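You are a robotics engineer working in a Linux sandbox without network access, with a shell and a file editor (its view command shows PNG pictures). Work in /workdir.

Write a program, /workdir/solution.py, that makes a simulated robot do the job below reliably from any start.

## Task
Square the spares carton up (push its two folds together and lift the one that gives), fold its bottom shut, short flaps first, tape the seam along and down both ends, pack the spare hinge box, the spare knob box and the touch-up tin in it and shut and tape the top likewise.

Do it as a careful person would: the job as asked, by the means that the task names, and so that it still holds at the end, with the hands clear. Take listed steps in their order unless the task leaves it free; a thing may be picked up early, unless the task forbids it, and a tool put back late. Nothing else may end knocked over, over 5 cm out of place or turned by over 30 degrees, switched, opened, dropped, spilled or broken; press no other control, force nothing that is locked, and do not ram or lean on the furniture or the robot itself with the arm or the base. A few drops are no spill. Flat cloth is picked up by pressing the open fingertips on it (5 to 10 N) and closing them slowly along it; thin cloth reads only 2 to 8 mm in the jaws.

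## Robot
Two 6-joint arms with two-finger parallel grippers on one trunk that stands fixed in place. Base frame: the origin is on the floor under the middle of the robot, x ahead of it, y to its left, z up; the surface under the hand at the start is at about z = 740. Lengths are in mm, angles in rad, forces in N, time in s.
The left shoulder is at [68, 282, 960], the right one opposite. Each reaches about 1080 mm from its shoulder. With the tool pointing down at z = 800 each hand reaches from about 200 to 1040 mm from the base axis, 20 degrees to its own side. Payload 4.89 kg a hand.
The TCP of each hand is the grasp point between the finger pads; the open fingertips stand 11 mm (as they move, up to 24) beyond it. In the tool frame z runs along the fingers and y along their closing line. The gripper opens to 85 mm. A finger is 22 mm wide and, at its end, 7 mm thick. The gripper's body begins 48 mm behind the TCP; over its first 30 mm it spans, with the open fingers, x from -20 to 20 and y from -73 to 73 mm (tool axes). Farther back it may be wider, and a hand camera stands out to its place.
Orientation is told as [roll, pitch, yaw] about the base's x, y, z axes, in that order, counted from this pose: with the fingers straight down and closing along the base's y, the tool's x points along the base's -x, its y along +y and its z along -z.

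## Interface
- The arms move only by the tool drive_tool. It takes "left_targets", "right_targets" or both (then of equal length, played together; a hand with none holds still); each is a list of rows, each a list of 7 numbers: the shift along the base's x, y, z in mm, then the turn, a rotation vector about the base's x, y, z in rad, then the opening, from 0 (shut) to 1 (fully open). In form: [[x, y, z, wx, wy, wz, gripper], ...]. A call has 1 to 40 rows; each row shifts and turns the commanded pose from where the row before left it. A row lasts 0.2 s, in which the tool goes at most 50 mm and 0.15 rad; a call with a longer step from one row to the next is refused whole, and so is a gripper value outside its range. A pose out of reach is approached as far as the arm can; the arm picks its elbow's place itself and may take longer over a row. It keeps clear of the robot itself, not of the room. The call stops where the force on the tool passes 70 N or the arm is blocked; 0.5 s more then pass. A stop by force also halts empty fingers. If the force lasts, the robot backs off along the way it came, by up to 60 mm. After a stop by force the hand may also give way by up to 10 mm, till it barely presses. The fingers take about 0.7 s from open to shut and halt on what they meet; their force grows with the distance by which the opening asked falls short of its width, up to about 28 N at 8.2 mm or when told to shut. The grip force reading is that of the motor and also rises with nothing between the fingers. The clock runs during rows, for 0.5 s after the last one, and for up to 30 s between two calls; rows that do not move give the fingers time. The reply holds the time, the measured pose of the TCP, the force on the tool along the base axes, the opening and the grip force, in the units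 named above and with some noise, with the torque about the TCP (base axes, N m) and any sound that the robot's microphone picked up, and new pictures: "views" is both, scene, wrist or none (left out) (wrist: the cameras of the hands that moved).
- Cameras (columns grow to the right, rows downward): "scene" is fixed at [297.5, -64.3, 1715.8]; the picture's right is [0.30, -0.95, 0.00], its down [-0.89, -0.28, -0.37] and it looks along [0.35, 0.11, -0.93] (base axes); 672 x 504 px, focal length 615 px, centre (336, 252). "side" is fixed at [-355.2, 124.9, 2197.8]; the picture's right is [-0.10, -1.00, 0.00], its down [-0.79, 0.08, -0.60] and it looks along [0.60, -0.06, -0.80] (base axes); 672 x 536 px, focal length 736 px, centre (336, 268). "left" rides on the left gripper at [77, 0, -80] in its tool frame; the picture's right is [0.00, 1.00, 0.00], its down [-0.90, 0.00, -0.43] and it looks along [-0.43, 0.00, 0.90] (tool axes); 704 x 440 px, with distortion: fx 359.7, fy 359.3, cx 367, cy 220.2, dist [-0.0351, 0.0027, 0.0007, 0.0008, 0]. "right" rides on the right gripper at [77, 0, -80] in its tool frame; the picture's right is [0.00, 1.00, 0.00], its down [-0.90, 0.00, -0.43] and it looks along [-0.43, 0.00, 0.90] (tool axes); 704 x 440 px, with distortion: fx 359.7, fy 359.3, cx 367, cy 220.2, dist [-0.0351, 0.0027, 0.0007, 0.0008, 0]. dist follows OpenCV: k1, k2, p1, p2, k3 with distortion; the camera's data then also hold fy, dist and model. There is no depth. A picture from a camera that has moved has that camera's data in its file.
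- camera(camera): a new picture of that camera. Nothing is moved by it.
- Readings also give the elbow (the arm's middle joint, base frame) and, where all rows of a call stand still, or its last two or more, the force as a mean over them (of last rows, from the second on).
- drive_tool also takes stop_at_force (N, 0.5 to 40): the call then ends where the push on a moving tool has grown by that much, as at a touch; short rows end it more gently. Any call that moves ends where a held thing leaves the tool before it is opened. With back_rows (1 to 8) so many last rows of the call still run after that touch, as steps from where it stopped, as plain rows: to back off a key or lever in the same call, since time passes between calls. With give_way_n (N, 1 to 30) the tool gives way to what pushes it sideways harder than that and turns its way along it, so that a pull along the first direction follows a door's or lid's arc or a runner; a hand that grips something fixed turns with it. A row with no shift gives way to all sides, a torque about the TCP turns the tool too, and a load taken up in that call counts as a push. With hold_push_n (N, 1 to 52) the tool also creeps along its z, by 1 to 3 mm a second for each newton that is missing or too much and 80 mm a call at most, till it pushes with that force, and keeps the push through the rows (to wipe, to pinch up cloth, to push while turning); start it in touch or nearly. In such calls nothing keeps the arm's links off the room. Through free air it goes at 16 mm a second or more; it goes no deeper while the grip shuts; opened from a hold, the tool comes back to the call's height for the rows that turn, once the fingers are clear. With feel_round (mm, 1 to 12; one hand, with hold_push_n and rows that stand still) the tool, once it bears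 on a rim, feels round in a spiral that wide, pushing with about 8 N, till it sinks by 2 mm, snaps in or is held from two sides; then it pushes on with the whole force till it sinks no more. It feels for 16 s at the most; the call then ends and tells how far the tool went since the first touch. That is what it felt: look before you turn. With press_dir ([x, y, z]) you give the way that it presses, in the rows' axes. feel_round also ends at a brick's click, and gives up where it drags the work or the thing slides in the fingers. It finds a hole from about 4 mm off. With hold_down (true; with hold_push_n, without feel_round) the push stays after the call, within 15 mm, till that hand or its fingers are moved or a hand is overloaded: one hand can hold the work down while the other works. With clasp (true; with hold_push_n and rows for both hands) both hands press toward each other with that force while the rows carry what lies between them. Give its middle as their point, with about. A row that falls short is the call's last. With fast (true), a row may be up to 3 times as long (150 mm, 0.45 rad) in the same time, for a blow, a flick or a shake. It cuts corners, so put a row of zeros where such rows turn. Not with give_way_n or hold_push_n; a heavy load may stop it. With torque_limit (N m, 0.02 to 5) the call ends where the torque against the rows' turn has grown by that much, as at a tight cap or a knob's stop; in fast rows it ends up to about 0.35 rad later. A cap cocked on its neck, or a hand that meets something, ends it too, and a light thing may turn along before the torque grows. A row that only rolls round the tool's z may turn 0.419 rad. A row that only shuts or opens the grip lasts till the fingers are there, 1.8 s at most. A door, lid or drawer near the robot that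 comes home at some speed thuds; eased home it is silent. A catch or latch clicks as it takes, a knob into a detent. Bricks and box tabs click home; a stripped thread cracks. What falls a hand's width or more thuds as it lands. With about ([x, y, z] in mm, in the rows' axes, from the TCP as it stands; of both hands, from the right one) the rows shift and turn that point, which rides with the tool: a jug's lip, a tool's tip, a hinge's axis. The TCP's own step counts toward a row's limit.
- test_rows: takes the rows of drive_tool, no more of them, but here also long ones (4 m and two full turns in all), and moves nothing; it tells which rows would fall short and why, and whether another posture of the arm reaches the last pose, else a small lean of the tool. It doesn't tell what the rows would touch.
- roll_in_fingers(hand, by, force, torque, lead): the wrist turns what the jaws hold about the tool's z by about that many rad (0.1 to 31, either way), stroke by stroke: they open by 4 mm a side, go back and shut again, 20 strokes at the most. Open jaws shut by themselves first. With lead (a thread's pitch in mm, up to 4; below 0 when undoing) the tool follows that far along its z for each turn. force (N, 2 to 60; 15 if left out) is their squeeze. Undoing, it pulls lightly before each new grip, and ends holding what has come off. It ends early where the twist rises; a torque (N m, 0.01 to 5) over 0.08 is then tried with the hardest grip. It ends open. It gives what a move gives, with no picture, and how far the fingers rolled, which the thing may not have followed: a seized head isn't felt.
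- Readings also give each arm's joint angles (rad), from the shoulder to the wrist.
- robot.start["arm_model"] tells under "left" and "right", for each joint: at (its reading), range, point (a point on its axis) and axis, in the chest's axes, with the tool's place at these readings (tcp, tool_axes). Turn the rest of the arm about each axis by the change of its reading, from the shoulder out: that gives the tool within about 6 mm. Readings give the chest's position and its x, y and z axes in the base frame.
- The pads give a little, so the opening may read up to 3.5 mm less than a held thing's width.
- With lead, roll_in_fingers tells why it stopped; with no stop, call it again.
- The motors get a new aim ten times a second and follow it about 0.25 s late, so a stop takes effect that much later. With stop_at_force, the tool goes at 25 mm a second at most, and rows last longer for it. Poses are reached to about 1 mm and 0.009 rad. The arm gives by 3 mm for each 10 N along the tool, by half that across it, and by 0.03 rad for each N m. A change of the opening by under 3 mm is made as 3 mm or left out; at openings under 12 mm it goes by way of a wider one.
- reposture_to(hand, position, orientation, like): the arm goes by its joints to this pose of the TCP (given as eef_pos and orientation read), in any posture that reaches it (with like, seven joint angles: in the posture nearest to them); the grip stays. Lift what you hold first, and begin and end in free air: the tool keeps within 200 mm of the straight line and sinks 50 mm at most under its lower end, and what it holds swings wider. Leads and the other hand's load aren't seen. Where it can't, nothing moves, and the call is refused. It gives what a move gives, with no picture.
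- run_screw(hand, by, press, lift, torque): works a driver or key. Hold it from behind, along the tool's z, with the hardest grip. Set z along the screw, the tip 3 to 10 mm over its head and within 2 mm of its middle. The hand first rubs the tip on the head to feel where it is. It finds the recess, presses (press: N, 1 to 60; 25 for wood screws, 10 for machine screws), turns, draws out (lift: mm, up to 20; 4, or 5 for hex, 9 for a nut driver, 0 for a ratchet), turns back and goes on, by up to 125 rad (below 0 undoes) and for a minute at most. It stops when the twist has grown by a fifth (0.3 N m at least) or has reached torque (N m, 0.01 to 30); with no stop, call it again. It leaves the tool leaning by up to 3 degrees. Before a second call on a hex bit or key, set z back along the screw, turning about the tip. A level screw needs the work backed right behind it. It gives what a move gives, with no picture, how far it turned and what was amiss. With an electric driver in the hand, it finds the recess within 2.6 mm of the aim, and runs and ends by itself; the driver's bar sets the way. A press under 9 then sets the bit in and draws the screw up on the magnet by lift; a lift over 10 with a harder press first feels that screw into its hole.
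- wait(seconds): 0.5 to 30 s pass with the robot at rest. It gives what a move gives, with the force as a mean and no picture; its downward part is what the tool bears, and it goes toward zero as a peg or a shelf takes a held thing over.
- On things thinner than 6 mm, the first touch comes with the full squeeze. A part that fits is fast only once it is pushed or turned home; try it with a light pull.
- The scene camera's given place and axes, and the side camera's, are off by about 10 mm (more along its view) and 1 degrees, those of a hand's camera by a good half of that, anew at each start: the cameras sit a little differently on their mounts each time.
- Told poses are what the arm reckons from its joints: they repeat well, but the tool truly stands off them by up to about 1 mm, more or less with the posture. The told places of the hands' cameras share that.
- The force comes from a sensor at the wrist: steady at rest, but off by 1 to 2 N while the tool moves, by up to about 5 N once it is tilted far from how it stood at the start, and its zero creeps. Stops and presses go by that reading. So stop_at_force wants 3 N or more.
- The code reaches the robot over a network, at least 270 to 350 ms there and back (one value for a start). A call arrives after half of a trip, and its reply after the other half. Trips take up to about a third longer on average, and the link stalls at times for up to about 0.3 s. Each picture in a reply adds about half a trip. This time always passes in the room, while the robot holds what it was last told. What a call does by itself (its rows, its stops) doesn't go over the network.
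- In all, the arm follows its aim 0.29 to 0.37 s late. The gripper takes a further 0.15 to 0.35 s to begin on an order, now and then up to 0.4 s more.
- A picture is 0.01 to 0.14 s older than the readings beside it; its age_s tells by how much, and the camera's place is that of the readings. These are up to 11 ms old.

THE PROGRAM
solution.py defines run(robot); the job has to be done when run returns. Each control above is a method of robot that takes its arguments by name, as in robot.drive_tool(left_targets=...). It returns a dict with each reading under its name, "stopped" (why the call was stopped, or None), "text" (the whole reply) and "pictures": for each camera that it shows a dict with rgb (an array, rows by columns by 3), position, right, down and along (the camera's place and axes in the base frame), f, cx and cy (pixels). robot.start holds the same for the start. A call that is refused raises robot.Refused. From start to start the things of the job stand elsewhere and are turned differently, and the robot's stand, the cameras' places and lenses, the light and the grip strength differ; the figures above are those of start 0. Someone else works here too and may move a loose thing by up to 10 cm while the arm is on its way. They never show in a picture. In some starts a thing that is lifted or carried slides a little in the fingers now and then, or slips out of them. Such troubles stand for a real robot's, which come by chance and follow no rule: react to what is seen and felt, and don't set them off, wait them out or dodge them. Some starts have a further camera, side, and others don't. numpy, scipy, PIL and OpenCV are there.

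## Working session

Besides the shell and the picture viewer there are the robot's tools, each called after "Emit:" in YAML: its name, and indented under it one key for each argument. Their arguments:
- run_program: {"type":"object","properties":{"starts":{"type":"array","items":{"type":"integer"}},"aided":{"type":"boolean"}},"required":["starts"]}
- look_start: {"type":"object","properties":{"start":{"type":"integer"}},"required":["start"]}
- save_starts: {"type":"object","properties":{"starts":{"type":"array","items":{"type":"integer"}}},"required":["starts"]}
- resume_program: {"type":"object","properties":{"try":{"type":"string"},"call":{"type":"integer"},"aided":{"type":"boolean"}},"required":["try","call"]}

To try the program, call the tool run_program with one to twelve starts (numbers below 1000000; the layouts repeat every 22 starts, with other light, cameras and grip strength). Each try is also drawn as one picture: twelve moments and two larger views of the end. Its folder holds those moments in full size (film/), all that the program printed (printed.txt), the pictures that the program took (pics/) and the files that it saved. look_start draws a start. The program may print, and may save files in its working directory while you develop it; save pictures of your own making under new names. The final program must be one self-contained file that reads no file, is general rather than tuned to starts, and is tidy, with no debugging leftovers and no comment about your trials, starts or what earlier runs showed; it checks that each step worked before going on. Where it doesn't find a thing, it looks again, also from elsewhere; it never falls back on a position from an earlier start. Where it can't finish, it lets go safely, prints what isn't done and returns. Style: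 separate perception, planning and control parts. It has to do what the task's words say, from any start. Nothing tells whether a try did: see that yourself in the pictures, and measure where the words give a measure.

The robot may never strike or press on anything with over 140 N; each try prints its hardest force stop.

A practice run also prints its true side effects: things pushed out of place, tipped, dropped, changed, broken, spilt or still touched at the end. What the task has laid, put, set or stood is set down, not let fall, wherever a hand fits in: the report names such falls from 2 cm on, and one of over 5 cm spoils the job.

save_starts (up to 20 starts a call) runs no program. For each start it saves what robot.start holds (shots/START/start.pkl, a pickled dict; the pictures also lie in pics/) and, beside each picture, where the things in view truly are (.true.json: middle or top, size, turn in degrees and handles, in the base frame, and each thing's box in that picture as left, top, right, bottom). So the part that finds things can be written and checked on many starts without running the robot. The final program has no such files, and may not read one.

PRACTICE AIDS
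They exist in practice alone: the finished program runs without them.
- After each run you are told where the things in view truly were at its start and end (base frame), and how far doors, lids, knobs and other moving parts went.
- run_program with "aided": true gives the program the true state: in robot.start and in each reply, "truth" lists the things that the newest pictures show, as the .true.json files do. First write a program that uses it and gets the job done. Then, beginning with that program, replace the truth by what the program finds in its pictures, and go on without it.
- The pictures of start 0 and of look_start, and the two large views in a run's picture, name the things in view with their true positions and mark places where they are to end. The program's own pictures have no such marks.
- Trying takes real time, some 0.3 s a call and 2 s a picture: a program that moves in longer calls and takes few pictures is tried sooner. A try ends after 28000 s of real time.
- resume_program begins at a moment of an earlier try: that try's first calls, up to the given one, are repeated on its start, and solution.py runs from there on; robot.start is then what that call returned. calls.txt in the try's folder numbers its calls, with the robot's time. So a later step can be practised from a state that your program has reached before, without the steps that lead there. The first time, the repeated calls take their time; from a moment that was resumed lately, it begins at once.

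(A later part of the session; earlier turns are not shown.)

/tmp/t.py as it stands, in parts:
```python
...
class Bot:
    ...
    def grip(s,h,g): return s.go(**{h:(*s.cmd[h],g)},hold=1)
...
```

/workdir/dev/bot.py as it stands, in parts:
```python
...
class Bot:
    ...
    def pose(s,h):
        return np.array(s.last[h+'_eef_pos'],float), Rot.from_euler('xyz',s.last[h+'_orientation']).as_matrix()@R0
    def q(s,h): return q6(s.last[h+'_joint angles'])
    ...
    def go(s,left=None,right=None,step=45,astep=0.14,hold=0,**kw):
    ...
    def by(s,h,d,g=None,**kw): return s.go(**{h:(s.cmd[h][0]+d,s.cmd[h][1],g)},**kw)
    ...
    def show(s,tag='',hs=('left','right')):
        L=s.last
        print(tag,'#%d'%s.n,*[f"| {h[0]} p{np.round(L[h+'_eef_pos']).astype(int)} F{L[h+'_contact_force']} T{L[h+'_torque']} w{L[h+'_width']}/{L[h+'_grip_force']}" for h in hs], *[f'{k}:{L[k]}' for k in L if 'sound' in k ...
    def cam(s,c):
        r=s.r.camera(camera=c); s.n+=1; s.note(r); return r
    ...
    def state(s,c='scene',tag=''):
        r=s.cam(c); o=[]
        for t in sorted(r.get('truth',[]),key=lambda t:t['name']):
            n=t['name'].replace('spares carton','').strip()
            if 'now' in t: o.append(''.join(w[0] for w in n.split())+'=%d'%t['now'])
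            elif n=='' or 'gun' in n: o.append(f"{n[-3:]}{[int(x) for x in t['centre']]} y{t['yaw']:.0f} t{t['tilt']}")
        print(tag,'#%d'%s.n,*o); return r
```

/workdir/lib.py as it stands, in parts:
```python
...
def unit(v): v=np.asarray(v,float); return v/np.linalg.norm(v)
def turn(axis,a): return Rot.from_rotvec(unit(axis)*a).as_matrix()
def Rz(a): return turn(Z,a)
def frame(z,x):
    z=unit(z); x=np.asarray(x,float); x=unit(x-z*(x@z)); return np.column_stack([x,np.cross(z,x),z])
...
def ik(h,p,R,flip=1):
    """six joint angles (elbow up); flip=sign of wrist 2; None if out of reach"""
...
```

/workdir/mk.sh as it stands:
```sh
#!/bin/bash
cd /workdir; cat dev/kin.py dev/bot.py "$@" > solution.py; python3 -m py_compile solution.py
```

Emit:
run_program:
  starts: [0]
  aided: true

```text
start 0: the program ran to its end; ended at 34 s after 22 calls; force stops 0; side effects: spares carton back is still touched; spares carton left is still touched; picture: runs/006_start0/film.png
truly, at the start (base frame, mm): spares carton middle [661.0, -25.0, 742.0], turned -45.0 degrees; spare hinge box middle [373.0, 82.0, 760.0], turned -129.0 degrees; spares carton inside top [630.0, -56.0, 828.0], turned -45.0 degrees; spare knob box middle [511.0, 282.0, 760.0], turned -81.0 degrees; touch-up tin middle [511.0, 137.0, 761.0], turned 68.0 degrees; spares carton back bottom flap middle [715.0, -211.0, 752.0], turned to 0.0 degrees (shut 90.0, open 0.0); spares carton back wall middle [781.0, -145.0, 752.0], turned to 178.0 degrees (shut 90.0, open 0.0); spares carton front bottom flap middle [595.0, -91.0, 742.0], turned to 0.0 degrees (shut 90.0, open 0.0); spares carton left bottom flap middle [573.0, -64.0, 749.0], turned to 0.0 degrees (shut 90.0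, open 0.0); spares carton back top flap middle [848.0, -79.0, 752.0], turned to 0.0 degrees (shut 90.0, open 0.0); spares carton left wall middle [636.0, 0.0, 749.0], turned to 2.0 degrees (shut 90.0, open 0.0); red tape gun middle [976.0, -327.0, 769.0], turned 55.0 degrees; spares carton front top flap middle [727.0, 42.0, 742.0], turned to 0.0 degrees (shut 90.0, open 0.0); spares carton left top flap middle [700.0, 64.0, 749.0], turned to 0.0 degrees (shut 90.0, open 0.0)
truly, at the end (base frame, mm): spares carton middle [648.0, -12.0, 742.0], turned -45.0 degrees; spare hinge box middle [373.0, 82.0, 760.0], turned -129.0 degrees; spares carton inside top [617.0, -44.0, 829.0], turned -45.0 degrees; spare knob box middle [511.0, 282.0, 760.0], turned -81.0 degrees; touch-up tin middle [511.0, 137.0, 761.0], turned 68.0 degrees; spares carton left wall middle [624.0, 13.0, 749.0], turned to 2.0 degrees (shut 90.0, open 0.0); spares carton right wall middle [793.0, -158.0, 746.0], turned to 2.0 degrees (shut 90.0, open 0.0); spares carton left bottom flap middle [560.0, -51.0, 749.0], turned to 0.0 degrees (shut 90.0, open 0.0); spares carton left top flap middle [687.0, 76.0, 749.0], turned to 0.0 degrees (shut 90.0, open 0.0); spares carton right bottom flap middle [729.0, -221.0, 746.0], turned to -0.0 degrees (shut 90.0, open 0.0); spares carton right top flap middle [857.0, -94.0, 746.0], turned to -0.0 degrees (shut 90.0, open 0.0); spares carton back wall middle [768.0, -133.0, 752.0], turned to 178.0 degrees (shut 90.0, open 0.0); red tape gun middle [976.0, -327.0, 769.0], turned 55.0 degrees; spares carton front bottom flap middle [582.0, -79.0, 742.0], turned to 0.0 degrees (shut 90.0, open 0.0); spares carton front top flap middle [715.0, 54.0, 742.0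], turned to 0.0 degrees (shut 90.0, open 0.0); spares carton back bottom flap middle [702.0, -199.0, 752.0], turned to 0.0 degrees (shut 90.0, open 0.0)
truly, parts that move: spares carton back bottom flap turns from 90 (shut) to 0 (open) degrees: 0 at the start, 0 to 0 on the way, 0 at the end; spares carton back wall turns from 90 (shut) to 0 (open) degrees: 178 at the start, 178 to 178 on the way, 178 at the end; spares carton front bottom flap turns from 90 (shut) to 0 (open) degrees: 0 at the start, 0 to 0 on the way, 0 at the end; spares carton left bottom flap turns from 90 (shut) to 0 (open) degrees: 0 at the start, 0 to 0 on the way, 0 at the end; spares carton back top flap turns from 90 (shut) to 0 (open) degrees: 0 at the start, 0 to 0 on the way, 0 at the end; spares carton left wall turns from 90 (shut) to 0 (open) degrees: 2 at the start, 2 to 2 on the way, 2 at the end; spares carton front top flap turns from 90 (shut) to 0 (open) degrees: 0 at the start, 0 to 0 on the way, 0 at the end; spares carton left top flap turns from 90 (shut) to 0 (open) degrees: 0 at the start, 0 to 0 on the way, 0 at the end
uch #3 | l p[551  84 763] F[0.8, -0.6, 2.2] T[0.11, 0.15, 0.01] w51.1/0.0 | r p[ 892 -256  783] F[0.2, 0.9, 0.2] T[-0.13, -0.01, 0.07] w51.1/0.0
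STOP stopped in row 9 (right hand): the force on the tool changed by as much as was asked; the commanded pose now lies on the row's line, as far along as the tool got
R touch #5 | l p[551  84 765] F[0.2, -0.1, 0.5] T[0.05, 0.06, 0.02] w51.1/0.1 | r p[ 891 -256  763] F[0.7, 0.5, 0.9] T[-0.08, 0.02, 0.07] w51.1/0.1
 #6 | l p[551  84 765] F[0.4, -0.3, 0.5] T[0.06, 0.1, 0.01] w51.1/0.2 | r p[ 891 -256  765] F[0.3, 0.7, 0.4] T[-0.11, 0.0, 0.06] w51.1/0.1
L in #7 | l p[561  74 765] F[-0.4, -0.8, 1.5] T[0.14, 0.05, 0.08] w51.1/0.1 | r p[ 891 -256  765] F[0.3, 0.8, 0.3] T[-0.11, 0.01, 0.07] w51.1/0.1
 #8 gun[976, -327, 769] y55 t0 [661, -25, 742] y-45 t0 bbf=0 btf=0 bw=178 fbf=0 ftf=0 lbf=0 ltf=0 lw=2 rbf=0 rw=2
R in #9 | l p[561  74 765] F[-0.4, -0.5, 1.6] T[0.12, 0.06, 0.07] w51.1/0.1 | r p[ 888 -253  766] F[0.6, 0.5, -0.4] T[-0.04, 0.05, 0.06] w51.1/0.0
R in #10 | l p[561  74 765] F[-0.5, -0.7, 1.5] T[0.14, 0.04, 0.09] w51.1/0.0 | r p[ 884 -249  766] F[0.3, 0.4, -0.6] T[-0.01, 0.02, 0.05] w51.1/0.0
 #11 gun[976, -327, 769] y55 t0 [661, -25, 742] y-45 t0 bbf=0 btf=0 bw=178 fbf=0 ftf=0 lbf=0 ltf=0 lw=2 rbf=0 rw=2
R in #12 | l p[561  74 765] F[-0.5, -0.6, 1.6] T[0.14, 0.04, 0.08] w51.1/0.0 | r p[ 881 -245  766] F[0.5, 0.7, 0.0] T[-0.07, 0.02, 0.07] w51.1/0.0
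R in #13 | l p[561  74 765] F[-0.5, -0.9, 1.5] T[0.15, 0.03, 0.1] w51.1/0.1 | r p[ 877 -242  765] F[0.4, 0.2, -0.3] T[-0.04, -0.02, 0.03] w51.1/0.2
 #14 gun[976, -327, 769] y55 t0 [659, -23, 742] y-45 t0 bbf=0 btf=0 bw=178 fbf=0 ftf=0 lbf=0 ltf=0 lw=2 rbf=0 rw=2
R in #15 | l p[561  74 765] F[-0.4, -0.6, 1.6] T[0.12, 0.06, 0.08] w51.1/0.1 | r p[ 873 -238  766] F[0.9, 0.4, -0.2] T[-0.05, 0.07, 0.05] w51.1/0.2
R in #16 | l p[561  74 766] F[-1.0, 0.1, 1.9] T[0.13, 0.05, 0.08] w51.1/0.6 | r p[ 870 -235  766] F[1.3, -1.0, -0.4] T[0.0, 0.0, 0.03] w51.1/0.4
 #17 gun[976, -327, 769] y55 t0 [652, -16, 742] y-45 t0 bbf=0 btf=0 bw=178 fbf=0 ftf=0 lbf=0 ltf=0 lw=2 rbf=0 rw=2
R in #18 | l p[560  75 766] F[-3.6, 3.7, 5.0] T[0.18, 0.09, 0.08] w51.6/0.5 | r p[ 868 -233  766] F[5.0, -4.5, -0.5] T[-0.08, -0.05, 0.03] w51.6/0.2
R in #19 | l p[559  76 767] F[-6.8, 5.6, 6.3] T[0.24, 0.14, 0.07] w52.1/1.8 | r p[ 866 -232  767] F[8.3, -7.9, -0.9] T[-0.13, -0.11, 0.03] w51.6/0.6
 #20 gun[976, -327, 769] y55 t0 [649, -12, 742] y-45 t0 bbf=0 btf=0 bw=178 fbf=0 ftf=0 lbf=0 ltf=0 lw=2 rbf=0 rw=2
```

```bash
cd /workdir; cat > dev/e5.py <<'E'
def run(robot):
    b=Bot(robot); b.state(); c=b.T['c']; C=np.array([*c['centre'][:2],740.]); u=Rz(rad(c['yaw']))@X; v=np.cross(Z,u)
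    b.g={'left':.6,'right':.6}
    p0,R=b.pose('right'); P=C+u*120+Z*2
    def arc(a): return p0+170*(u*(np.cos(rad(a))-np.cos(rad(2)))+Z*(np.sin(rad(a))-np.sin(rad(2))))
    for a in (4,7,12,20,30,45,60,75,90):
        b.go(right=(arc(a)-u*min(a/6,8),R),step=5,hold=2); b.show(a); b.state()
    b.cam('side')
E
./mk.sh dev/e5.py
```

```text
(no output)
```

Emit:
resume_program:
  try: "006_start0"
  call: 19
  aided: true

```text
start 0: the program ran to its end; ended at 62 s after 20 calls; force stops 0; side effects: spares carton left is still touched; picture: runs/007_start0/film.png
truly, at the start (base frame, mm): spares carton middle [661.0, -25.0, 742.0], turned -45.0 degrees; spare hinge box middle [373.0, 82.0, 760.0], turned -129.0 degrees; spares carton inside top [630.0, -56.0, 828.0], turned -45.0 degrees; spare knob box middle [511.0, 282.0, 760.0], turned -81.0 degrees; touch-up tin middle [511.0, 137.0, 761.0], turned 68.0 degrees; spares carton back bottom flap middle [715.0, -211.0, 752.0], turned to 0.0 degrees (shut 90.0, open 0.0); spares carton back wall middle [781.0, -145.0, 752.0], turned to 178.0 degrees (shut 90.0, open 0.0); spares carton front bottom flap middle [595.0, -91.0, 742.0], turned to 0.0 degrees (shut 90.0, open 0.0); spares carton left bottom flap middle [573.0, -64.0, 749.0], turned to 0.0 degrees (shut 90.0, open 0.0); spares carton back top flap middle [848.0, -79.0, 752.0], turned to 0.0 degrees (shut 90.0, open 0.0); spares carton left wall middle [636.0, 0.0, 749.0], turned to 2.0 degrees (shut 90.0, open 0.0); red tape gun middle [976.0, -327.0, 769.0], turned 55.0 degrees; spares carton front top flap middle [727.0, 42.0, 742.0], turned to 0.0 degrees (shut 90.0, open 0.0); spares carton left top flap middle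 [700.0, 64.0, 749.0], turned to 0.0 degrees (shut 90.0, open 0.0)
truly, at the end (base frame, mm): spares carton middle [603.0, 33.0, 742.0], turned -45.0 degrees; spare hinge box middle [373.0, 82.0, 760.0], turned -129.0 degrees; spares carton inside top [572.0, 2.0, 828.0], turned -45.0 degrees; spare knob box middle [511.0, 282.0, 760.0], turned -81.0 degrees; touch-up tin middle [504.0, 144.0, 761.0], turned 71.0 degrees; spares carton left wall middle [579.0, 58.0, 749.0], turned to 2.0 degrees (shut 90.0, open 0.0); spares carton left bottom flap middle [515.0, -5.0, 748.0], turned to 0.3 degrees (shut 90.0, open 0.0); spares carton left top flap middle [643.0, 121.0, 748.0], turned to 0.3 degrees (shut 90.0, open 0.0); spares carton front bottom flap middle [537.0, -33.0, 742.0], turned to 0.0 degrees (shut 90.0, open 0.0); spares carton front top flap middle [670.0, 99.0, 742.0], turned to 0.0 degrees (shut 90.0, open 0.0); spares carton back wall middle [723.0, -88.0, 752.0], turned to 178.0 degrees (shut 90.0, open 0.0); spares carton back top flap middle [789.0, -22.0, 751.0], turned to 0.3 degrees (shut 90.0, open 0.0); spares carton back bottom flap middle [656.0, -154.0, 751.0], turned to 0.3 degrees (shut 90.0, open 0.0); carton leaflet middle [925.0, 119.0, 873.0], turned -45.0 degrees; red tape gun middle [976.0, -327.0, 769.0], turned 55.0 degrees
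truly, parts that move: spares carton back bottom flap turns from 90 (shut) to 0 (open) degrees: 0 at the start, 0 to 0.3 on the way, 0.3 at the end; spares carton back wall turns from 90 (shut) to 0 (open) degrees: 178 at the start, 178 to 178 on the way, 178 at the end; spares carton front bottom flap turns from 90 (shut) to 0 (open) degrees: 0 at the start, 0 to 0 on the way, 0 at the end; spares carton left bottom flap turns from 90 (shut) to 0 (open) degrees: 0 at the start, 0 to 0.3 on the way, 0.3 at the end; spares carton back top flap turns from 90 (shut) to 0 (open) degrees: 0 at the start, 0 to 0.3 on the way, 0.3 at the end; spares carton left wall turns from 90 (shut) to 0 (open) degrees: 2 at the start, 2 to 2.1 on the way, 2 at the end; spares carton front top flap turns from 90 (shut) to 0 (open) degrees: 0 at the start, 0 to 0 on the way, 0 at the end; spares carton left top flap turns from 90 (shut) to 0 (open) degrees: 0 at the start, 0 to 0.3 on the way, 0.3 at the end
 #1 gun[976, -327, 769] y55 t0 [649, -12, 742] y-45 t0 bbf=0 btf=0 bw=178 fbf=0 ftf=0 lbf=0 ltf=0 lw=2
4 #2 | l p[559  76 767] F[-6.7, 5.7, 7.4] T[0.23, 0.15, 0.05] w52.1/1.9 | r p[ 865 -231  773] F[9.0, -7.4, -0.7] T[-0.24, -0.05, 0.06] w51.6/0.7
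 #3 gun[976, -327, 769] y55 t0 [648, -12, 744] y-45 t1 bbf=0 btf=0 bw=178 fbf=0 ftf=0 lbf=0 ltf=0 lw=2
7 #4 | l p[559  76 767] F[-7.7, 6.4, 7.7] T[0.26, 0.15, 0.07] w52.1/2.0 | r p[ 864 -230  782] F[9.5, -8.1, -0.6] T[-0.2, -0.07, 0.06] w51.6/0.2
 #5 gun[976, -327, 769] y55 t0 [648, -12, 746] y-45 t2 bbf=0 btf=0 bw=178 fbf=0 ftf=0 lbf=0 ltf=0 lw=2
12 #6 | l p[559  76 767] F[-9.1, 7.7, 8.4] T[0.29, 0.17, 0.06] w52.3/2.4 | r p[ 863 -229  797] F[10.6, -9.9, 0.2] T[-0.22, -0.11, 0.07] w51.6/0.5
 #7 gun[976, -327, 769] y55 t0 [647, -11, 751] y-45 t4 bbf=0 btf=0 bw=178 fbf=0 ftf=0 lbf=0 ltf=0 lw=2
20 #8 | l p[558  77 768] F[-12.0, 10.7, 9.9] T[0.35, 0.26, 0.05] w52.8/3.4 | r p[ 859 -225  821] F[15.5, -14.4, 2.3] T[-0.25, -0.13, 0.1] w52.1/2.0
 #9 gun[976, -327, 769] y55 t0 [645, -9, 758] y-45 t8 bbf=0 btf=0 bw=178 fbf=0 ftf=0 lbf=0 ltf=0 lw=2
30 #10 | l p[557  78 769] F[-15.5, 13.6, 13.3] T[0.45, 0.28, 0.12] w53.3/6.0 | r p[ 850 -217  850] F[20.1, -19.4, 5.0] T[-0.22, -0.12, 0.04] w52.8/4.4
 #11 gun[976, -327, 769] y55 t0 [638, -2, 766] y-45 t12 bbf=0 btf=0 bw=178 fbf=0 ftf=0 lbf=0 ltf=0 lw=2
45 #12 | l p[559  75 769] F[-4.4, 4.4, 9.4] T[0.2, 0.14, 0.05] w59.3/4.9 | r p[ 825 -191  882] F[8.2, -7.5, 2.6] T[-0.16, -0.12, 0.11] w52.1/1.2
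 #13 gun[976, -327, 769] y55 t0 [618, 18, 776] y-45 t17 bbf=0 btf=0 bw=178 fbf=0 ftf=0 lbf=0 ltf=0 lw=2
60 #14 | l p[560  75 768] F[-2.7, 3.0, 6.2] T[0.14, 0.17, 0.01] w77.3/0.5 | r p[ 800 -165  908] F[6.2, -5.8, 1.3] T[-0.08, -0.06, 0.15] w51.1/1.3
 #15 gun[976, -327, 769] y55 t0 [598, 39, 783] y-45 t20 bbf=0 btf=0 bw=178 fbf=0 ftf=0 lbf=0 ltf=0 lw=2
STOP stopped in row 3 (left hand): the held thing left the tool; the commanded pose is now the measured one
75 #16 | l p[561  74 768] F[-0.9, 0.3, 4.7] T[0.09, 0.06, 0.04] w54.7/0.0 | r p[ 789 -153  912] F[0.6, 0.5, -0.5] T[-0.03, 0.06, 0.06] w50.9/0.1
 #17 gun[976, -327, 769] y55 t0 [603, 33, 742] y-45 t0 bbf=0 btf=0 bw=178 fbf=0 ftf=0 lbf=0 ltf=0 lw=2
90 #18 | l p[561  74 769] F[-0.8, 0.0, 5.2] T[0.1, 0.03, 0.06] w54.5/0.1 | r p[ 740 -106  931] F[0.6, 0.8, -0.2] T[-0.08, 0.05, 0.07] w50.9/0.0
 #19 gun[976, -327, 769] y55 t0 [603, 33, 742] y-45 t0 bbf=0 btf=0 bw=178 fbf=0 ftf=0 lbf=0 ltf=0 lw=2
```

```bash
cd /workdir; cat > dev/e4.py <<'E'
def run(robot):
    b=Bot(robot); c=b.T['c']; C=np.array([*c['centre'][:2],740.]); u=Rz(rad(c['yaw']))@X; v=np.cross(Z,u)
    def hand(tip,z,x,g): R=frame(z,x); return (tip-R[:,2]*20,R,g)
    tl=rad(1); tr=rad(1)
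    zl=-Z*np.cos(tl)+u*np.sin(tl); zr=-Z*np.cos(tr)-u*np.sin(tr)
    Lt=C-u*140; Rt=C+u*310
    b.go(left=hand(Lt+Z*100,zl,-u,.4),right=hand(Rt+Z*100,zr,u,.4)); print(b.q('left'),b.q('right'))
    b.go(left=hand(Lt+Z*15,zl,-u,.4),right=hand(Rt+Z*15,zr,u,.4))
    b.by('left',-Z*30,stop_at_force=4,step=3); b.show('L touch'); b.by('left',Z*2)
    b.by('right',-Z*30,stop_at_force=4,step=3); b.show('R touch'); b.by('right',Z*2,hold=3); b.show()
    b.by('left',u*9,step=5,hold=2); b.show('L in'); 
    b.by('right',-u*30,stop_at_force=5,step=2); b.show('R in'); b.state()
    for k in range(7):
        b.go(left=(b.cmd['left'][0]+u*1.5,b.cmd['left'][1]),right=(b.cmd['right'][0]-u*1.5+Z*2,b.cmd['right'][1]),step=1,hold=2); b.show('R in'); b.state()
    b.cam('left'); b.cam('right')
E
./mk.sh dev/e4.py; sed -i "s/'=%d'%t\['now'\]/'=%g'%t['now']/" dev/bot.py; ./mk.sh dev/e4.py
```

```text
(no output)
```

Emit:
run_program:
  starts: [0]
  aided: true

```text
start 0: the program ran to its end; ended at 36 s after 25 calls; force stops 0; side effects: spares carton is still touched; spares carton right is still touched; spares carton back is still touched; spares carton left is still touched; picture: runs/008_start0/film.png
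truly, at the start (base frame, mm): spares carton middle [661.0, -25.0, 742.0], turned -45.0 degrees; spare hinge box middle [373.0, 82.0, 760.0], turned -129.0 degrees; spares carton inside top [630.0, -56.0, 828.0], turned -45.0 degrees; spare knob box middle [511.0, 282.0, 760.0], turned -81.0 degrees; touch-up tin middle [511.0, 137.0, 761.0], turned 68.0 degrees; spares carton back bottom flap middle [715.0, -211.0, 752.0], turned to 0.0 degrees (shut 90.0, open 0.0); spares carton back wall middle [781.0, -145.0, 752.0], turned to 178.0 degrees (shut 90.0, open 0.0); spares carton front bottom flap middle [595.0, -91.0, 742.0], turned to 0.0 degrees (shut 90.0, open 0.0); spares carton left bottom flap middle [573.0, -64.0, 749.0], turned to 0.0 degrees (shut 90.0, open 0.0); spares carton back top flap middle [848.0, -79.0, 752.0], turned to 0.0 degrees (shut 90.0, open 0.0); spares carton left wall middle [636.0, 0.0, 749.0], turned to 2.0 degrees (shut 90.0, open 0.0); red tape gun middle [976.0, -327.0, 769.0], turned 55.0 degrees; spares carton front top flap middle [727.0, 42.0, 742.0], turned to 0.0 degrees (shut 90.0, open 0.0); spares carton left top flap middle [700.0, 64.0, 749.0], turned to 0.0 degrees (shut 90.0, open 0.0)
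truly, at the end (base frame, mm): spares carton middle [661.0, -25.0, 742.0], turned -45.0 degrees; spare hinge box middle [373.0, 82.0, 760.0], turned -129.0 degrees; spares carton inside top [629.0, -57.0, 828.0], turned -45.0 degrees; spare knob box middle [511.0, 282.0, 760.0], turned -81.0 degrees; touch-up tin middle [511.0, 137.0, 761.0], turned 68.0 degrees; spares carton left wall middle [636.0, 0.0, 757.0], turned to 7.9 degrees (shut 90.0, open 0.0); spares carton right wall middle [805.0, -170.0, 754.0], turned to 7.9 degrees (shut 90.0, open 0.0); spares carton left bottom flap middle [572.0, -63.0, 757.0], turned to -0.0 degrees (shut 90.0, open 0.0); spares carton left top flap middle [699.0, 64.0, 757.0], turned to -0.0 degrees (shut 90.0, open 0.0); spares carton back wall middle [780.0, -145.0, 769.0], turned to 172.1 degrees (shut 90.0, open 0.0); spares carton right top flap middle [869.0, -107.0, 753.0], turned to -0.0 degrees (shut 90.0, open 0.0); spares carton right bottom flap middle [742.0, -234.0, 753.0], turned to -0.0 degrees (shut 90.0, open 0.0); red tape gun middle [976.0, -327.0, 769.0], turned 55.0 degrees; spares carton back top flap middle [846.0, -78.0, 769.0], turned to -0.0 degrees (shut 90.0, open 0.0); spares carton front bottom flap middle [595.0, -92.0, 742.0], turned to 0.0 degrees (shut 90.0, open 0.0); spares carton back bottom flap middle [713.0, -211.0, 769.0], turned to -0.0 degrees (shut 90.0, open 0.0)
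truly, parts that move: spares carton back bottom flap turns from 90 (shut) to 0 (open) degrees: 0 at the start, 0 to 0 on the way, -0 at the end; spares carton back wall turns from 90 (shut) to 0 (open) degrees: 178 at the start, 172.1 to 178 on the way, 172.1 at the end; spares carton front bottom flap turns from 90 (shut) to 0 (open) degrees: 0 at the start, 0 to 0 on the way, 0 at the end; spares carton left bottom flap turns from 90 (shut) to 0 (open) degrees: 0 at the start, 0 to 0 on the way, -0 at the end; spares carton back top flap turns from 90 (shut) to 0 (open) degrees: 0 at the start, 0 to 0 on the way, -0 at the end; spares carton left wall turns from 90 (shut) to 0 (open) degrees: 2 at the start, 2 to 7.9 on the way, 7.9 at the end; spares carton front top flap turns from 90 (shut) to 0 (open) degrees: 0 at the start, 0 to 0 on the way, 0 at the end; spares carton left top flap turns from 90 (shut) to 0 (open) degrees: 0 at the start, 0 to 0 on the way, -0 at the end
-244  765] F[0.4, 0.0, -0.2] T[0.0, 0.05, 0.0] w33.6/0.1
L in #7 | l p[567  68 765] F[-0.6, -0.1, 0.3] T[-0.01, -0.07, 0.01] w34.1/0.1 | r p[ 880 -244  765] F[0.4, 0.2, -0.1] T[-0.01, 0.05, 0.0] w33.6/0.1
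STOP stopped in row 8 (right hand): the force on the tool changed by as much as was asked; the commanded pose now lies on the row's line, as far along as the tool got
R in #8 | l p[566  68 765] F[-0.9, 0.7, 0.7] T[0.0, -0.01, -0.01] w34.1/0.0 | r p[ 873 -237  766] F[0.8, -0.6, -0.6] T[0.05, 0.03, -0.01] w33.6/0.0
 #9 gun[976, -327, 769] y55 t0 [660, -24, 742] y-45 t0 bbf=0 btf=0 bw=178 fbf=0 ftf=0 lbf=0 ltf=0 lw=2
R in #10 | l p[566  68 765] F[-3.5, 2.9, 1.7] T[0.01, 0.04, -0.04] w34.1/0.1 | r p[ 873 -237  767] F[3.3, -3.0, -1.2] T[-0.04, -0.01, 0.0] w33.6/0.2
 #11 gun[976, -327, 769] y55 t0 [660, -24, 742] y-45 t0 bbf=0 btf=0 bw=178 fbf=0 ftf=0 lbf=0 ltf=0 lw=2
R in #12 | l p[567  67 765] F[-8.0, 7.4, 3.7] T[0.04, 0.16, -0.05] w34.1/0.1 | r p[ 873 -238  769] F[7.0, -6.4, -1.4] T[-0.16, -0.08, 0.01] w33.6/0.0
 #13 gun[976, -327, 769] y55 t0 [660, -24, 743] y-45 t1 bbf=0 btf=0 bw=178 fbf=0 ftf=0 lbf=0 ltf=0 lw=2
R in #14 | l p[567  67 765] F[-10.0, 10.7, 4.7] T[0.15, 0.19, -0.05] w34.1/0.0 | r p[ 873 -238  772] F[10.1, -9.7, -1.0] T[-0.24, -0.18, 0.02] w33.6/0.2
 #15 gun[976, -327, 769] y55 t0 [660, -24, 744] y-45 t1 bbf=0 btf=0 bw=178 fbf=0 ftf=-0 lbf=0 ltf=0 lw=2
R in #16 | l p[567  67 765] F[-13.3, 13.1, 5.9] T[0.15, 0.23, -0.08] w34.1/0.1 | r p[ 873 -238  775] F[13.2, -13.0, -0.8] T[-0.3, -0.18, 0.03] w33.6/0.0
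 #17 gun[976, -327, 769] y55 t0 [660, -25, 745] y-45 t1 bbf=0 btf=0 bw=178 fbf=-0 ftf=-0 lbf=0 ltf=0 lw=2
R in #18 | l p[567  66 766] F[-17.7, 17.4, 7.1] T[0.26, 0.27, -0.1] w34.1/0.0 | r p[ 872 -238  778] F[15.9, -14.7, 0.0] T[-0.38, -0.22, 0.05] w33.6/0.0
 #19 gun[976, -327, 769] y55 t0 [661, -25, 742] y-45 t0 bbf=-0 btf=-0 bw=173.9 fbf=0 ftf=0 lbf=-0 ltf=-0 lw=6.2
off left [-6.23  5.43  0.5 ]
off right [ 5.56 -6.96  3.2 ]
R in #20 | l p[568  66 766] F[-19.9, 20.7, 8.1] T[0.28, 0.36, -0.13] w34.1/0.0 | r p[ 872 -238  781] F[17.5, -17.0, 0.9] T[-0.42, -0.33, 0.02] w33.6/0.0
 #21 gun[976, -327, 769] y55 t0 [661, -25, 742] y-45 t0 bbf=-0 btf=-0 bw=172.9 fbf=0 ftf=0 lbf=-0 ltf=-0 lw=7.1
R in #22 | l p[568  66 766] F[-23.7, 23.1, 9.5] T[0.35, 0.38, -0.12] w34.1/0.1 | r p[ 872 -238  783] F[20.4, -20.1, 1.4] T[-0.44, -0.32, 0.07] w33.6/0.0
 #23 gun[976, -327, 769] y55 t0 [661, -25, 742] y-45 t0 bbf=-0 btf=-0 bw=172.1 fbf=0 ftf=0 lbf=-0 ltf=-0 lw=7.9
```

```bash
cd /workdir; cat > dev/e5.py <<'E'
def run(robot):
    b=Bot(robot); b.state(); c=b.T['c']; C=np.array([*c['centre'][:2],740.]); u=Rz(rad(c['yaw']))@X; v=np.cross(Z,u)
    b.g={'left':.4,'right':.4}
    p0,R=b.pose('right'); pl,Rl=b.pose('left')
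    b.cmd['left']=(pl+u*6.5,Rl); b.cmd['right']=(p0-u*6.5,R)
    def arc(a): return p0+170*(u*(np.cos(rad(a))-np.cos(rad(6)))+Z*(np.sin(rad(a))-np.sin(rad(6))))
    def lft(t): 
        T=turn(v,-rad(t)); e=np.array([0,0,-23])-u*11; return (pl+e-T@e,T@Rl)
    b.go(left=(pl+u*3,Rl),right=(arc(12)-u*3,R),step=4,hold=2); b.show(); b.state()
    b.go(left=(pl+u*1,Rl),right=(arc(20)-u*1,R),step=6,hold=2); b.show(); b.state()
    b.go(left=lft(10),right=(arc(30),R),step=6,hold=2); b.show(); b.state()
    b.go(left=lft(20),right=(arc(45),R),step=6,hold=2); b.show(); b.state()
    b.go(left=[lft(25),lft(30)],right=[(arc(55)-Z*5,R),(arc(65)-Z*15,R)],step=8,hold=2); b.show(); b.state()
    b.go(left=[lft(35),lft(40)],right=[(arc(78)-Z*20,R),(arc(90)-Z*20,R)],step=8,hold=2); b.show(); b.state()
    for k in range(3):
        b.by('right',u*20,step=8,hold=2); b.show('back'); b.state()
    b.cam('side')
E
./mk.sh dev/e5.py
```

```text
(no output)
```

Emit:
resume_program:
  try: "008_start0"
  call: 18
  aided: true

```text
start 0: the program ran to its end; ended at 57 s after 20 calls; force stops 0; side effects: spares carton is still touched; spares carton right is still touched; spares carton left is still touched; picture: runs/009_start0/film.png
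truly, at the start (base frame, mm): spares carton middle [661.0, -25.0, 742.0], turned -45.0 degrees; spare hinge box middle [373.0, 82.0, 760.0], turned -129.0 degrees; spares carton inside top [630.0, -56.0, 828.0], turned -45.0 degrees; spare knob box middle [511.0, 282.0, 760.0], turned -81.0 degrees; touch-up tin middle [511.0, 137.0, 761.0], turned 68.0 degrees; spares carton back bottom flap middle [715.0, -211.0, 752.0], turned to 0.0 degrees (shut 90.0, open 0.0); spares carton back wall middle [781.0, -145.0, 752.0], turned to 178.0 degrees (shut 90.0, open 0.0); spares carton front bottom flap middle [595.0, -91.0, 742.0], turned to 0.0 degrees (shut 90.0, open 0.0); spares carton left bottom flap middle [573.0, -64.0, 749.0], turned to 0.0 degrees (shut 90.0, open 0.0); spares carton back top flap middle [848.0, -79.0, 752.0], turned to 0.0 degrees (shut 90.0, open 0.0); spares carton left wall middle [636.0, 0.0, 749.0], turned to 2.0 degrees (shut 90.0, open 0.0); red tape gun middle [976.0, -327.0, 769.0], turned 55.0 degrees; spares carton front top flap middle [727.0, 42.0, 742.0], turned to 0.0 degrees (shut 90.0, open 0.0); spares carton left top flap middle [700.0, 64.0, 749.0], turned to 0.0 degrees (shut 90.0, open 0.0)
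truly, at the end (base frame, mm): spares carton middle [657.0, -21.0, 754.0], turned -45.0 degrees; spare hinge box middle [373.0, 82.0, 760.0], turned -129.0 degrees; spares carton inside top [627.0, -54.0, 841.0], turned -45.0 degrees; spare knob box middle [511.0, 282.0, 760.0], turned -81.0 degrees; touch-up tin middle [511.0, 137.0, 761.0], turned 68.0 degrees; spares carton right wall middle [765.0, -128.0, 833.0], turned to 70.3 degrees (shut 90.0, open 0.0); spares carton left wall middle [593.0, 44.0, 838.0], turned to 70.3 degrees (shut 90.0, open 0.0); spares carton right top flap middle [828.0, -65.0, 833.0], turned to -0.0 degrees (shut 90.0, open 0.0); spares carton right bottom flap middle [701.0, -192.0, 833.0], turned to -0.0 degrees (shut 90.0, open 0.0); spares carton left bottom flap middle [529.0, -20.0, 839.0], turned to -0.0 degrees (shut 90.0, open 0.0); spares carton left top flap middle [656.0, 107.0, 838.0], turned to -0.0 degrees (shut 90.0, open 0.0); spares carton back wall middle [700.0, -63.0, 917.0], turned to 109.7 degrees (shut 90.0, open 0.0); spares carton back top flap middle [766.0, 3.0, 917.0], turned to 0.0 degrees (shut 90.0, open 0.0); spares carton back bottom flap middle [634.0, -130.0, 917.0], turned to 0.0 degrees (shut 90.0, open 0.0); spares carton front bottom flap middle [591.0, -88.0, 754.0], turned to 0.0 degrees (shut 90.0, open 0.0); spares carton front top flap middle [724.0, 45.0, 754.0], turned to 0.0 degrees (shut 90.0, open 0.0)
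truly, parts that move: spares carton back bottom flap turns from 90 (shut) to 0 (open) degrees: 0 at the start, 0 to 0 on the way, 0 at the end; spares carton back wall turns from 90 (shut) to 0 (open) degrees: 178 at the start, 86.3 to 178 on the way, 109.7 at the end; spares carton front bottom flap turns from 90 (shut) to 0 (open) degrees: 0 at the start, 0 to 0 on the way, 0 at the end; spares carton left bottom flap turns from 90 (shut) to 0 (open) degrees: 0 at the start, 0 to 0 on the way, -0 at the end; spares carton back top flap turns from 90 (shut) to 0 (open) degrees: 0 at the start, 0 to 0 on the way, 0 at the end; spares carton left wall turns from 90 (shut) to 0 (open) degrees: 2 at the start, 2 to 93.7 on the way, 70.3 at the end; spares carton front top flap turns from 90 (shut) to 0 (open) degrees: 0 at the start, 0 to 0 on the way, 0 at the end; spares carton left top flap turns from 90 (shut) to 0 (open) degrees: 0 at the start, 0 to 0 on the way, -0 at the end
 #1 gun[976, -327, 769] y55 t0 [661, -25, 742] y-45 t0 bbf=-0 btf=-0 bw=173.9 fbf=0 ftf=0 lbf=-0 ltf=-0 lw=6.2
 #2 | l p[567  67 765] F[-9.7, 8.8, 4.2] T[0.09, 0.13, -0.05] w34.1/0.1 | r p[ 872 -236  794] F[10.3, -10.3, 0.5] T[-0.23, -0.16, 0.03] w33.6/0.0
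 #3 gun[976, -327, 769] y55 t0 [661, -25, 742] y-45 t0 bbf=-0 btf=-0 bw=168.3 fbf=0 ftf=0 lbf=-0 ltf=-0 lw=11.7
 #4 | l p[566  68 765] F[-7.6, 7.6, 3.0] T[0.04, 0.08, -0.04] w34.1/0.0 | r p[ 867 -232  817] F[8.0, -7.7, 0.5] T[-0.12, -0.06, 0.03] w33.6/0.2
 #5 gun[976, -327, 769] y55 t0 [660, -24, 742] y-45 t0 bbf=-0 btf=-0 bw=160.4 fbf=0 ftf=0 lbf=-0 ltf=-0 lw=19.6 rbf=-0
 #6 | l p[563  71 766] F[-4.9, 4.5, -0.7] T[0.16, 0.08, 0.04] w34.1/0.1 | r p[ 858 -222  844] F[5.5, -5.6, 1.1] T[-0.03, -0.02, 0.03] w33.6/0.1
 #7 gun[976, -327, 769] y55 t0 [660, -24, 743] y-45 t1 bbf=-0 btf=-0 bw=149.6 fbf=0 ftf=0 lbf=-0 ltf=-0 lw=30.4 rbf=-0
 #8 | l p[560  74 767] F[-5.3, 4.3, -0.8] T[0.16, 0.01, 0.03] w34.1/0.0 | r p[ 839 -203  880] F[4.0, -4.4, 2.3] T[-0.07, -0.03, 0.03] w33.6/0.2
 #9 gun[976, -327, 769] y55 t0 [659, -23, 745] y-45 t2 bbf=-0 btf=-0 bw=133.4 fbf=0 ftf=0 lbf=-0 ltf=-0 lw=46.6 rbf=-0
 #10 | l p[557  76 768] F[-1.5, 0.9, -0.9] T[0.18, 0.08, 0.04] w34.1/0.1 | r p[ 804 -168  897] F[2.0, -2.0, 1.1] T[0.04, 0.04, 0.0] w33.6/0.8
 #11 gun[976, -327, 769] y55 t0 [658, -22, 748] y-45 t3 bbf=-0 btf=-0 bw=111.8 fbf=0 ftf=0 lbf=-0 ltf=-0 lw=68.2 rbf=-0
 #12 | l p[555  79 766] F[-1.4, 0.7, -0.5] T[0.15, 0.07, 0.02] w34.1/0.0 | r p[ 753 -116  908] F[1.9, -1.3, 0.0] T[0.04, 0.05, -0.03] w33.6/0.5
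 #13 [657, -21, 750] y-45 t4 bbf=-0 btf=-0 bw=86.3 fbf=0 ftf=0 lbf=-0 ltf=-0 lw=93.7 rbf=-0 rtf=-0
back #14 | l p[555  79 767] F[-0.7, 0.2, -0.2] T[0.14, 0.08, 0.03] w34.1/0.0 | r p[ 767 -131  907] F[0.7, 0.1, -0.4] T[-0.1, 0.01, 0.0] w33.6/0.1
 #15 [657, -21, 750] y-45 t3 bbf=0 btf=-0 bw=93.5 fbf=0 ftf=0 lbf=-0 ltf=-0 lw=86.5 rbf=-0 rtf=-0
back #16 | l p[555  79 767] F[-0.7, 0.3, -0.1] T[0.13, 0.09, 0.04] w34.1/0.1 | r p[ 781 -145  907] F[0.7, -0.2, -0.5] T[-0.06, 0.02, 0.0] w33.6/0.0
 #17 gun[976, -327, 769] y55 t0 [657, -21, 752] y-45 t2 bbf=0 btf=0 bw=101.5 fbf=0 ftf=0 lbf=-0 ltf=-0 lw=78.5 rbf=-0 rtf=-0
back #18 | l p[555  79 767] F[-0.8, -0.1, 0.0] T[0.14, 0.04, 0.08] w34.1/0.0 | r p[ 795 -159  907] F[0.2, 0.0, -0.6] T[-0.06, -0.03, 0.0] w33.6/0.0
 #19 gun[976, -327, 769] y55 t0 [657, -21, 754] y-45 t1 bbf=0 btf=0 bw=109.7 fbf=0 ftf=0 lbf=-0 ltf=-0 lw=70.3 rbf=-0 rtf=-0
```

```bash
cd /workdir; tail -3 runs/009_start0/calls.txt; cat > dev/e6.py <<'E'
def run(robot):
    b=Bot(robot); u=unit([1,-1,0]); v=np.cross(Z,u)
    b.g={'left':.4,'right':.4}
    for k in range(4):
        b.by('right',u*20-Z*8,step=8,hold=2); b.show('back'); b.state()
    robot.wait(seconds=20); b.state()
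    b.by('left',-u*15,step=8,hold=2); b.show('back'); b.state()
    b.cam('side')
E
./mk.sh dev/e6.py
```

```text
36 56.3 s drive_tool
37 56.6 s camera
38 57.1 s camera
```

Emit:
resume_program:
  try: "009_start0"
  call: 37
  aided: true

```text
start 0: the program ran to its end; ended at 91 s after 13 calls; force stops 0; side effects: none; picture: runs/010_start0/film.png
truly, at the start (base frame, mm): spares carton middle [661.0, -25.0, 742.0], turned -45.0 degrees; spare hinge box middle [373.0, 82.0, 760.0], turned -129.0 degrees; spares carton inside top [630.0, -56.0, 828.0], turned -45.0 degrees; spare knob box middle [511.0, 282.0, 760.0], turned -81.0 degrees; touch-up tin middle [511.0, 137.0, 761.0], turned 68.0 degrees; spares carton back bottom flap middle [715.0, -211.0, 752.0], turned to 0.0 degrees (shut 90.0, open 0.0); spares carton back wall middle [781.0, -145.0, 752.0], turned to 178.0 degrees (shut 90.0, open 0.0); spares carton front bottom flap middle [595.0, -91.0, 742.0], turned to 0.0 degrees (shut 90.0, open 0.0); spares carton left bottom flap middle [573.0, -64.0, 749.0], turned to 0.0 degrees (shut 90.0, open 0.0); spares carton back top flap middle [848.0, -79.0, 752.0], turned to 0.0 degrees (shut 90.0, open 0.0); spares carton left wall middle [636.0, 0.0, 749.0], turned to 2.0 degrees (shut 90.0, open 0.0); red tape gun middle [976.0, -327.0, 769.0], turned 55.0 degrees; spares carton front top flap middle [727.0, 42.0, 742.0], turned to 0.0 degrees (shut 90.0, open 0.0); spares carton left top flap middle [700.0, 64.0, 749.0], turned to 0.0 degrees (shut 90.0, open 0.0)
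truly, at the end (base frame, mm): spares carton middle [657.0, -21.0, 742.0], turned -45.0 degrees; spare hinge box middle [373.0, 82.0, 760.0], turned -129.0 degrees; spares carton inside top [626.0, -53.0, 829.0], turned -45.0 degrees; spare knob box middle [511.0, 282.0, 760.0], turned -81.0 degrees; touch-up tin middle [511.0, 137.0, 761.0], turned 68.0 degrees; spares carton left wall middle [624.0, 12.0, 786.0], turned to 28.6 degrees (shut 90.0, open 0.0); spares carton right wall middle [796.0, -159.0, 783.0], turned to 28.6 degrees (shut 90.0, open 0.0); spares carton back wall middle [763.0, -127.0, 827.0], turned to 151.4 degrees (shut 90.0, open 0.0); spares carton left bottom flap middle [561.0, -52.0, 786.0], turned to 0.0 degrees (shut 90.0, open 0.0); spares carton left top flap middle [688.0, 75.0, 786.0], turned to 0.0 degrees (shut 90.0, open 0.0); spares carton right top flap middle [859.0, -96.0, 783.0], turned to -0.0 degrees (shut 90.0, open 0.0); spares carton right bottom flap middle [732.0, -223.0, 783.0], turned to -0.0 degrees (shut 90.0, open 0.0); spares carton back top flap middle [829.0, -60.0, 827.0], turned to 0.0 degrees (shut 90.0, open 0.0); spares carton back bottom flap middle [696.0, -193.0, 827.0], turned to 0.0 degrees (shut 90.0, open 0.0); spares carton front bottom flap middle [591.0, -87.0, 742.0], turned to -0.0 degrees (shut 90.0, open 0.0); spares carton front top flap middle [724.0, 45.0, 742.0], turned to -0.0 degrees (shut 90.0, open 0.0)
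truly, parts that move: spares carton back bottom flap turns from 90 (shut) to 0 (open) degrees: 0 at the start, 0 to 0 on the way, 0 at the end; spares carton back wall turns from 90 (shut) to 0 (open) degrees: 178 at the start, 86.3 to 178 on the way, 151.4 at the end; spares carton front bottom flap turns from 90 (shut) to 0 (open) degrees: 0 at the start, 0 to 0 on the way, -0 at the end; spares carton left bottom flap turns from 90 (shut) to 0 (open) degrees: 0 at the start, 0 to 0 on the way, 0 at the end; spares carton back top flap turns from 90 (shut) to 0 (open) degrees: 0 at the start, 0 to 0 on the way, 0 at the end; spares carton left wall turns from 90 (shut) to 0 (open) degrees: 2 at the start, 2 to 93.7 on the way, 28.6 at the end; spares carton front top flap turns from 90 (shut) to 0 (open) degrees: 0 at the start, 0 to 0 on the way, -0 at the end; spares carton left top flap turns from 90 (shut) to 0 (open) degrees: 0 at the start, 0 to 0 on the way, 0 at the end
back #1 | l p[555  79 767] F[-0.7, 0.3, 0.1] T[0.13, 0.06, 0.04] w34.1/0.0 | r p[ 809 -173  899] F[1.2, -0.9, 0.4] T[-0.05, 0.06, 0.02] w33.6/0.0
 #2 [657, -21, 749] y-45 t3 bbf=0 btf=0 bw=114.8 fbf=0 ftf=0 lbf=-0 ltf=-0 lw=65.2 rbf=-0 rtf=-0 rw=65.2
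back #3 | l p[555  79 767] F[-0.6, -0.2, 0.2] T[0.14, 0.05, 0.05] w34.1/0.2 | r p[ 823 -187  891] F[0.7, 0.2, 0.0] T[-0.09, 0.04, 0.0] w33.6/0.0
 #4 [657, -21, 748] y-45 t3 bbf=0 btf=0 bw=122.7 fbf=0 ftf=0 lbf=-0 ltf=-0 lw=57.3 rbf=-0 rtf=-0 rw=57.3
back #5 | l p[555  79 767] F[-0.3, -0.1, 0.4] T[0.12, 0.06, 0.04] w34.1/0.1 | r p[ 837 -201  882] F[0.7, 0.1, -0.1] T[-0.07, 0.05, 0.01] w33.6/0.1
 #6 [657, -21, 748] y-45 t3 bbf=0 btf=0 bw=131.9 fbf=0 ftf=0 lbf=-0 ltf=-0 lw=48.1 rbf=-0 rtf=-0 rw=48.1
back #7 | l p[555  79 767] F[-0.3, -0.3, 0.7] T[0.12, 0.04, 0.05] w34.1/0.0 | r p[ 851 -215  875] F[0.3, 0.5, 0.1] T[-0.08, 0.04, 0.01] w33.6/0.0
 #8 [657, -21, 748] y-45 t3 bbf=0 btf=0 bw=151.1 fbf=0 ftf=0 lbf=-0 ltf=-0 lw=28.9 rbf=-0 rtf=-0 rw=28.9
 #9 [657, -21, 748] y-45 t3 bbf=0 btf=0 bw=151.1 fbf=0 ftf=0 lbf=0 ltf=0 lw=28.9 rbf=-0 rtf=-0 rw=28.9
back #10 | l p[545  89 767] F[0.6, -0.8, 0.5] T[0.13, 0.11, 0.02] w34.1/0.0 | r p[ 851 -215  875] F[0.2, 0.3, 0.1] T[-0.05, 0.04, 0.01] w33.6/0.1
 #11 [657, -21, 742] y-45 t0 bbf=0 btf=0 bw=151.4 fbf=-0 ftf=-0 lbf=0 ltf=0 lw=28.6 rbf=-0 rtf=-0 rw=28.6
```

```bash
cd /workdir
cat > dev/gun.py <<'E'
TAU=rad(30); GA=-62.; ROLLER=np.array([141.5,-50.5,0]); GRIP=np.array([GA,-16.5,0])
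def gun_tool(G,tau=TAU):
    a,n,z=G.T; return frame(-z*np.cos(tau)+a*np.sin(tau),a)
def gun_pose(roller,u,tilt):
    """roller centre, u = forward (x'), tilt>0 = steeper"""
    s=rad(50)+tilt; a=u*np.cos(s)-Z*np.sin(s); n=u*np.sin(s)+Z*np.cos(s); G=np.column_stack([a,n,np.cross(a,n)])
    return np.asarray(roller,float)+G@(GRIP-ROLLER),gun_tool(G)
def gun_grasp(c,yaw):
    G=Rz(yaw); return np.asarray(c,float)+G@GRIP,gun_tool(G)
E
cat > dev/e7.py <<'E'
def run(robot):
    b=Bot(robot); c=b.T['c']; C=np.array([*c['centre'][:2],740.]); u=Rz(rad(c['yaw']))@X; v=np.cross(Z,u)
    P,R=gun_grasp([976,-327,769.],rad(55))
    b.go(right=[(P+Z*150-X*120,R,0.6),(P-R[:,2]*70,R)],views='wrist'); print(b.q('right'))
    b.go(right=(P,R),step=20); b.grip('right',0); b.show('grip')
    b.go(right=(P+Z*120,R),step=15,hold=3,views='wrist'); b.show('lift'); b.state()
    r0=C+u*250+Z*26
    b.go(right=[(P+Z*260-X*150,R),gun_pose(r0+Z*60,u,rad(15))],step=30,astep=.1,hold=3); print(b.q('right')); b.show('up'); b.state()
    Rl=frame(-Z+u*.3,u); b.go(left=(C-u*100+Z*45,Rl,1.)); b.by('left',-Z*30,stop_at_force=5,step=4); b.by('left',-Z*3,hold=2); b.show('hold'); b.cam('left')
    b.go(right=gun_pose(r0+Z*12,u,rad(15)),hold=3); b.show('over')
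    b.by('right',-Z*25,stop_at_force=4,step=2); b.show('touch',['right']); print(b.last['text'][:300])
    b.by('right',-Z*1.5,hold=3); b.show('press',['right'])
    for k in range(6):
        b.by('right',-u*20,step=5,hold=1); b.show('pull'); 
    b.state(); b.cam('side')
    b.by('right',Z*30,step=5,hold=2); b.show('lift',['right']); b.state()
E
./mk.sh dev/gun.py dev/e7.py; cat lib.py dev/gun.py > /tmp/t.py; cat >> /tmp/t.py <<'E'
u=unit([1,-1,0]); v=unit([1,1,0])
for c in ([976,-327],[1075,-360],[1090,-440],[1000,-500]): print(ik('right',*gun_grasp([*c,769],rad(55))))
for uu in (380,520,660,735):
  for z in (770,850,940):
    print(uu,z,[ik('right',*gun_pose(u*uu+v*380+Z*z,u,rad(t))) for t in (-10,20,60)])
E
python3 /tmp/t.py
```

```text
[-0.24  1.1   0.99  2.3   1.09  1.99]
None
None
[-0.43  1.24  0.67  2.01  1.06  1.78]
380 770 [array([ 0.91,  0.71,  2.09,  4.  ,  2.08, -0.75]), array([ 0.56,  0.43,  2.23,  3.74,  1.54, -0.41]), array([ 0.08,  0.49,  2.18,  3.53,  0.81, -0.13])]
380 850 [array([ 0.91,  0.52,  2.1 ,  3.81,  2.08, -0.75]), array([ 0.56,  0.24,  2.19,  3.5 ,  1.54, -0.41]), array([ 0.08,  0.3 ,  2.14,  3.3 ,  0.81, -0.13])]
380 940 [array([ 0.91,  0.32,  2.05,  3.57,  2.08, -0.75]), array([ 0.56,  0.07,  2.08,  3.23,  1.54, -0.41]), array([ 0.08,  0.13,  2.05,  3.04,  0.81, -0.13])]
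520 770 [array([ 0.57,  0.69,  2.19,  4.11,  1.77, -0.88]), array([ 0.24,  0.44,  2.21,  3.7 ,  1.26, -0.57]), array([-0.12,  0.55,  2.  ,  3.25,  0.67, -0.35])]
520 850 [array([ 0.57,  0.47,  2.19,  3.9 ,  1.77, -0.88]), array([ 0.24,  0.25,  2.16,  3.47,  1.26, -0.57]), array([-0.12,  0.39,  1.96,  3.05,  0.67, -0.35])]
520 940 [array([ 0.57,  0.26,  2.14,  3.64,  1.77, -0.88]), array([ 0.24,  0.09,  2.06,  3.2 ,  1.26, -0.57]), array([-0.12,  0.25,  1.86,  2.82,  0.67, -0.35])]
660 770 [array([ 0.26,  0.7 ,  2.16,  4.1 ,  1.46, -0.98]), array([-0.01,  0.5 ,  2.07,  3.57,  1.05, -0.71]), array([-0.26,  0.66,  1.73,  2.94,  0.58, -0.54])]
660 850 [array([ 0.26,  0.48,  2.17,  3.89,  1.46, -0.98]), array([-0.01,  0.34,  2.03,  3.36,  1.05, -0.71]), array([-0.26,  0.53,  1.68,  2.76,  0.58, -0.54])]
660 940 [array([ 0.26,  0.28,  2.12,  3.64,  1.46, -0.98]), array([-0.01,  0.19,  1.93,  3.12,  1.05, -0.71]), array([-0.26,  0.42,  1.59,  2.56,  0.58, -0.54])]
735 770 [array([ 0.11,  0.71,  2.1 ,  4.05,  1.33, -1.03]), array([-0.11,  0.56,  1.95,  3.47,  0.97, -0.78]), array([-0.31,  0.74,  1.54,  2.76,  0.56, -0.63])]
735 850 [array([ 0.11,  0.51,  2.11,  3.85,  1.33, -1.03]), array([-0.11,  0.41,  1.91,  3.28,  0.97, -0.78]), array([-0.31,  0.63,  1.49,  2.6 ,  0.56, -0.63])]
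735 940 [array([ 0.11,  0.32,  2.06,  3.61,  1.33, -1.03]), array([-0.11,  0.27,  1.82,  3.05,  0.97, -0.78]), array([-0.31,  0.54,  1.39,  2.4 ,  0.56, -0.63])]
```

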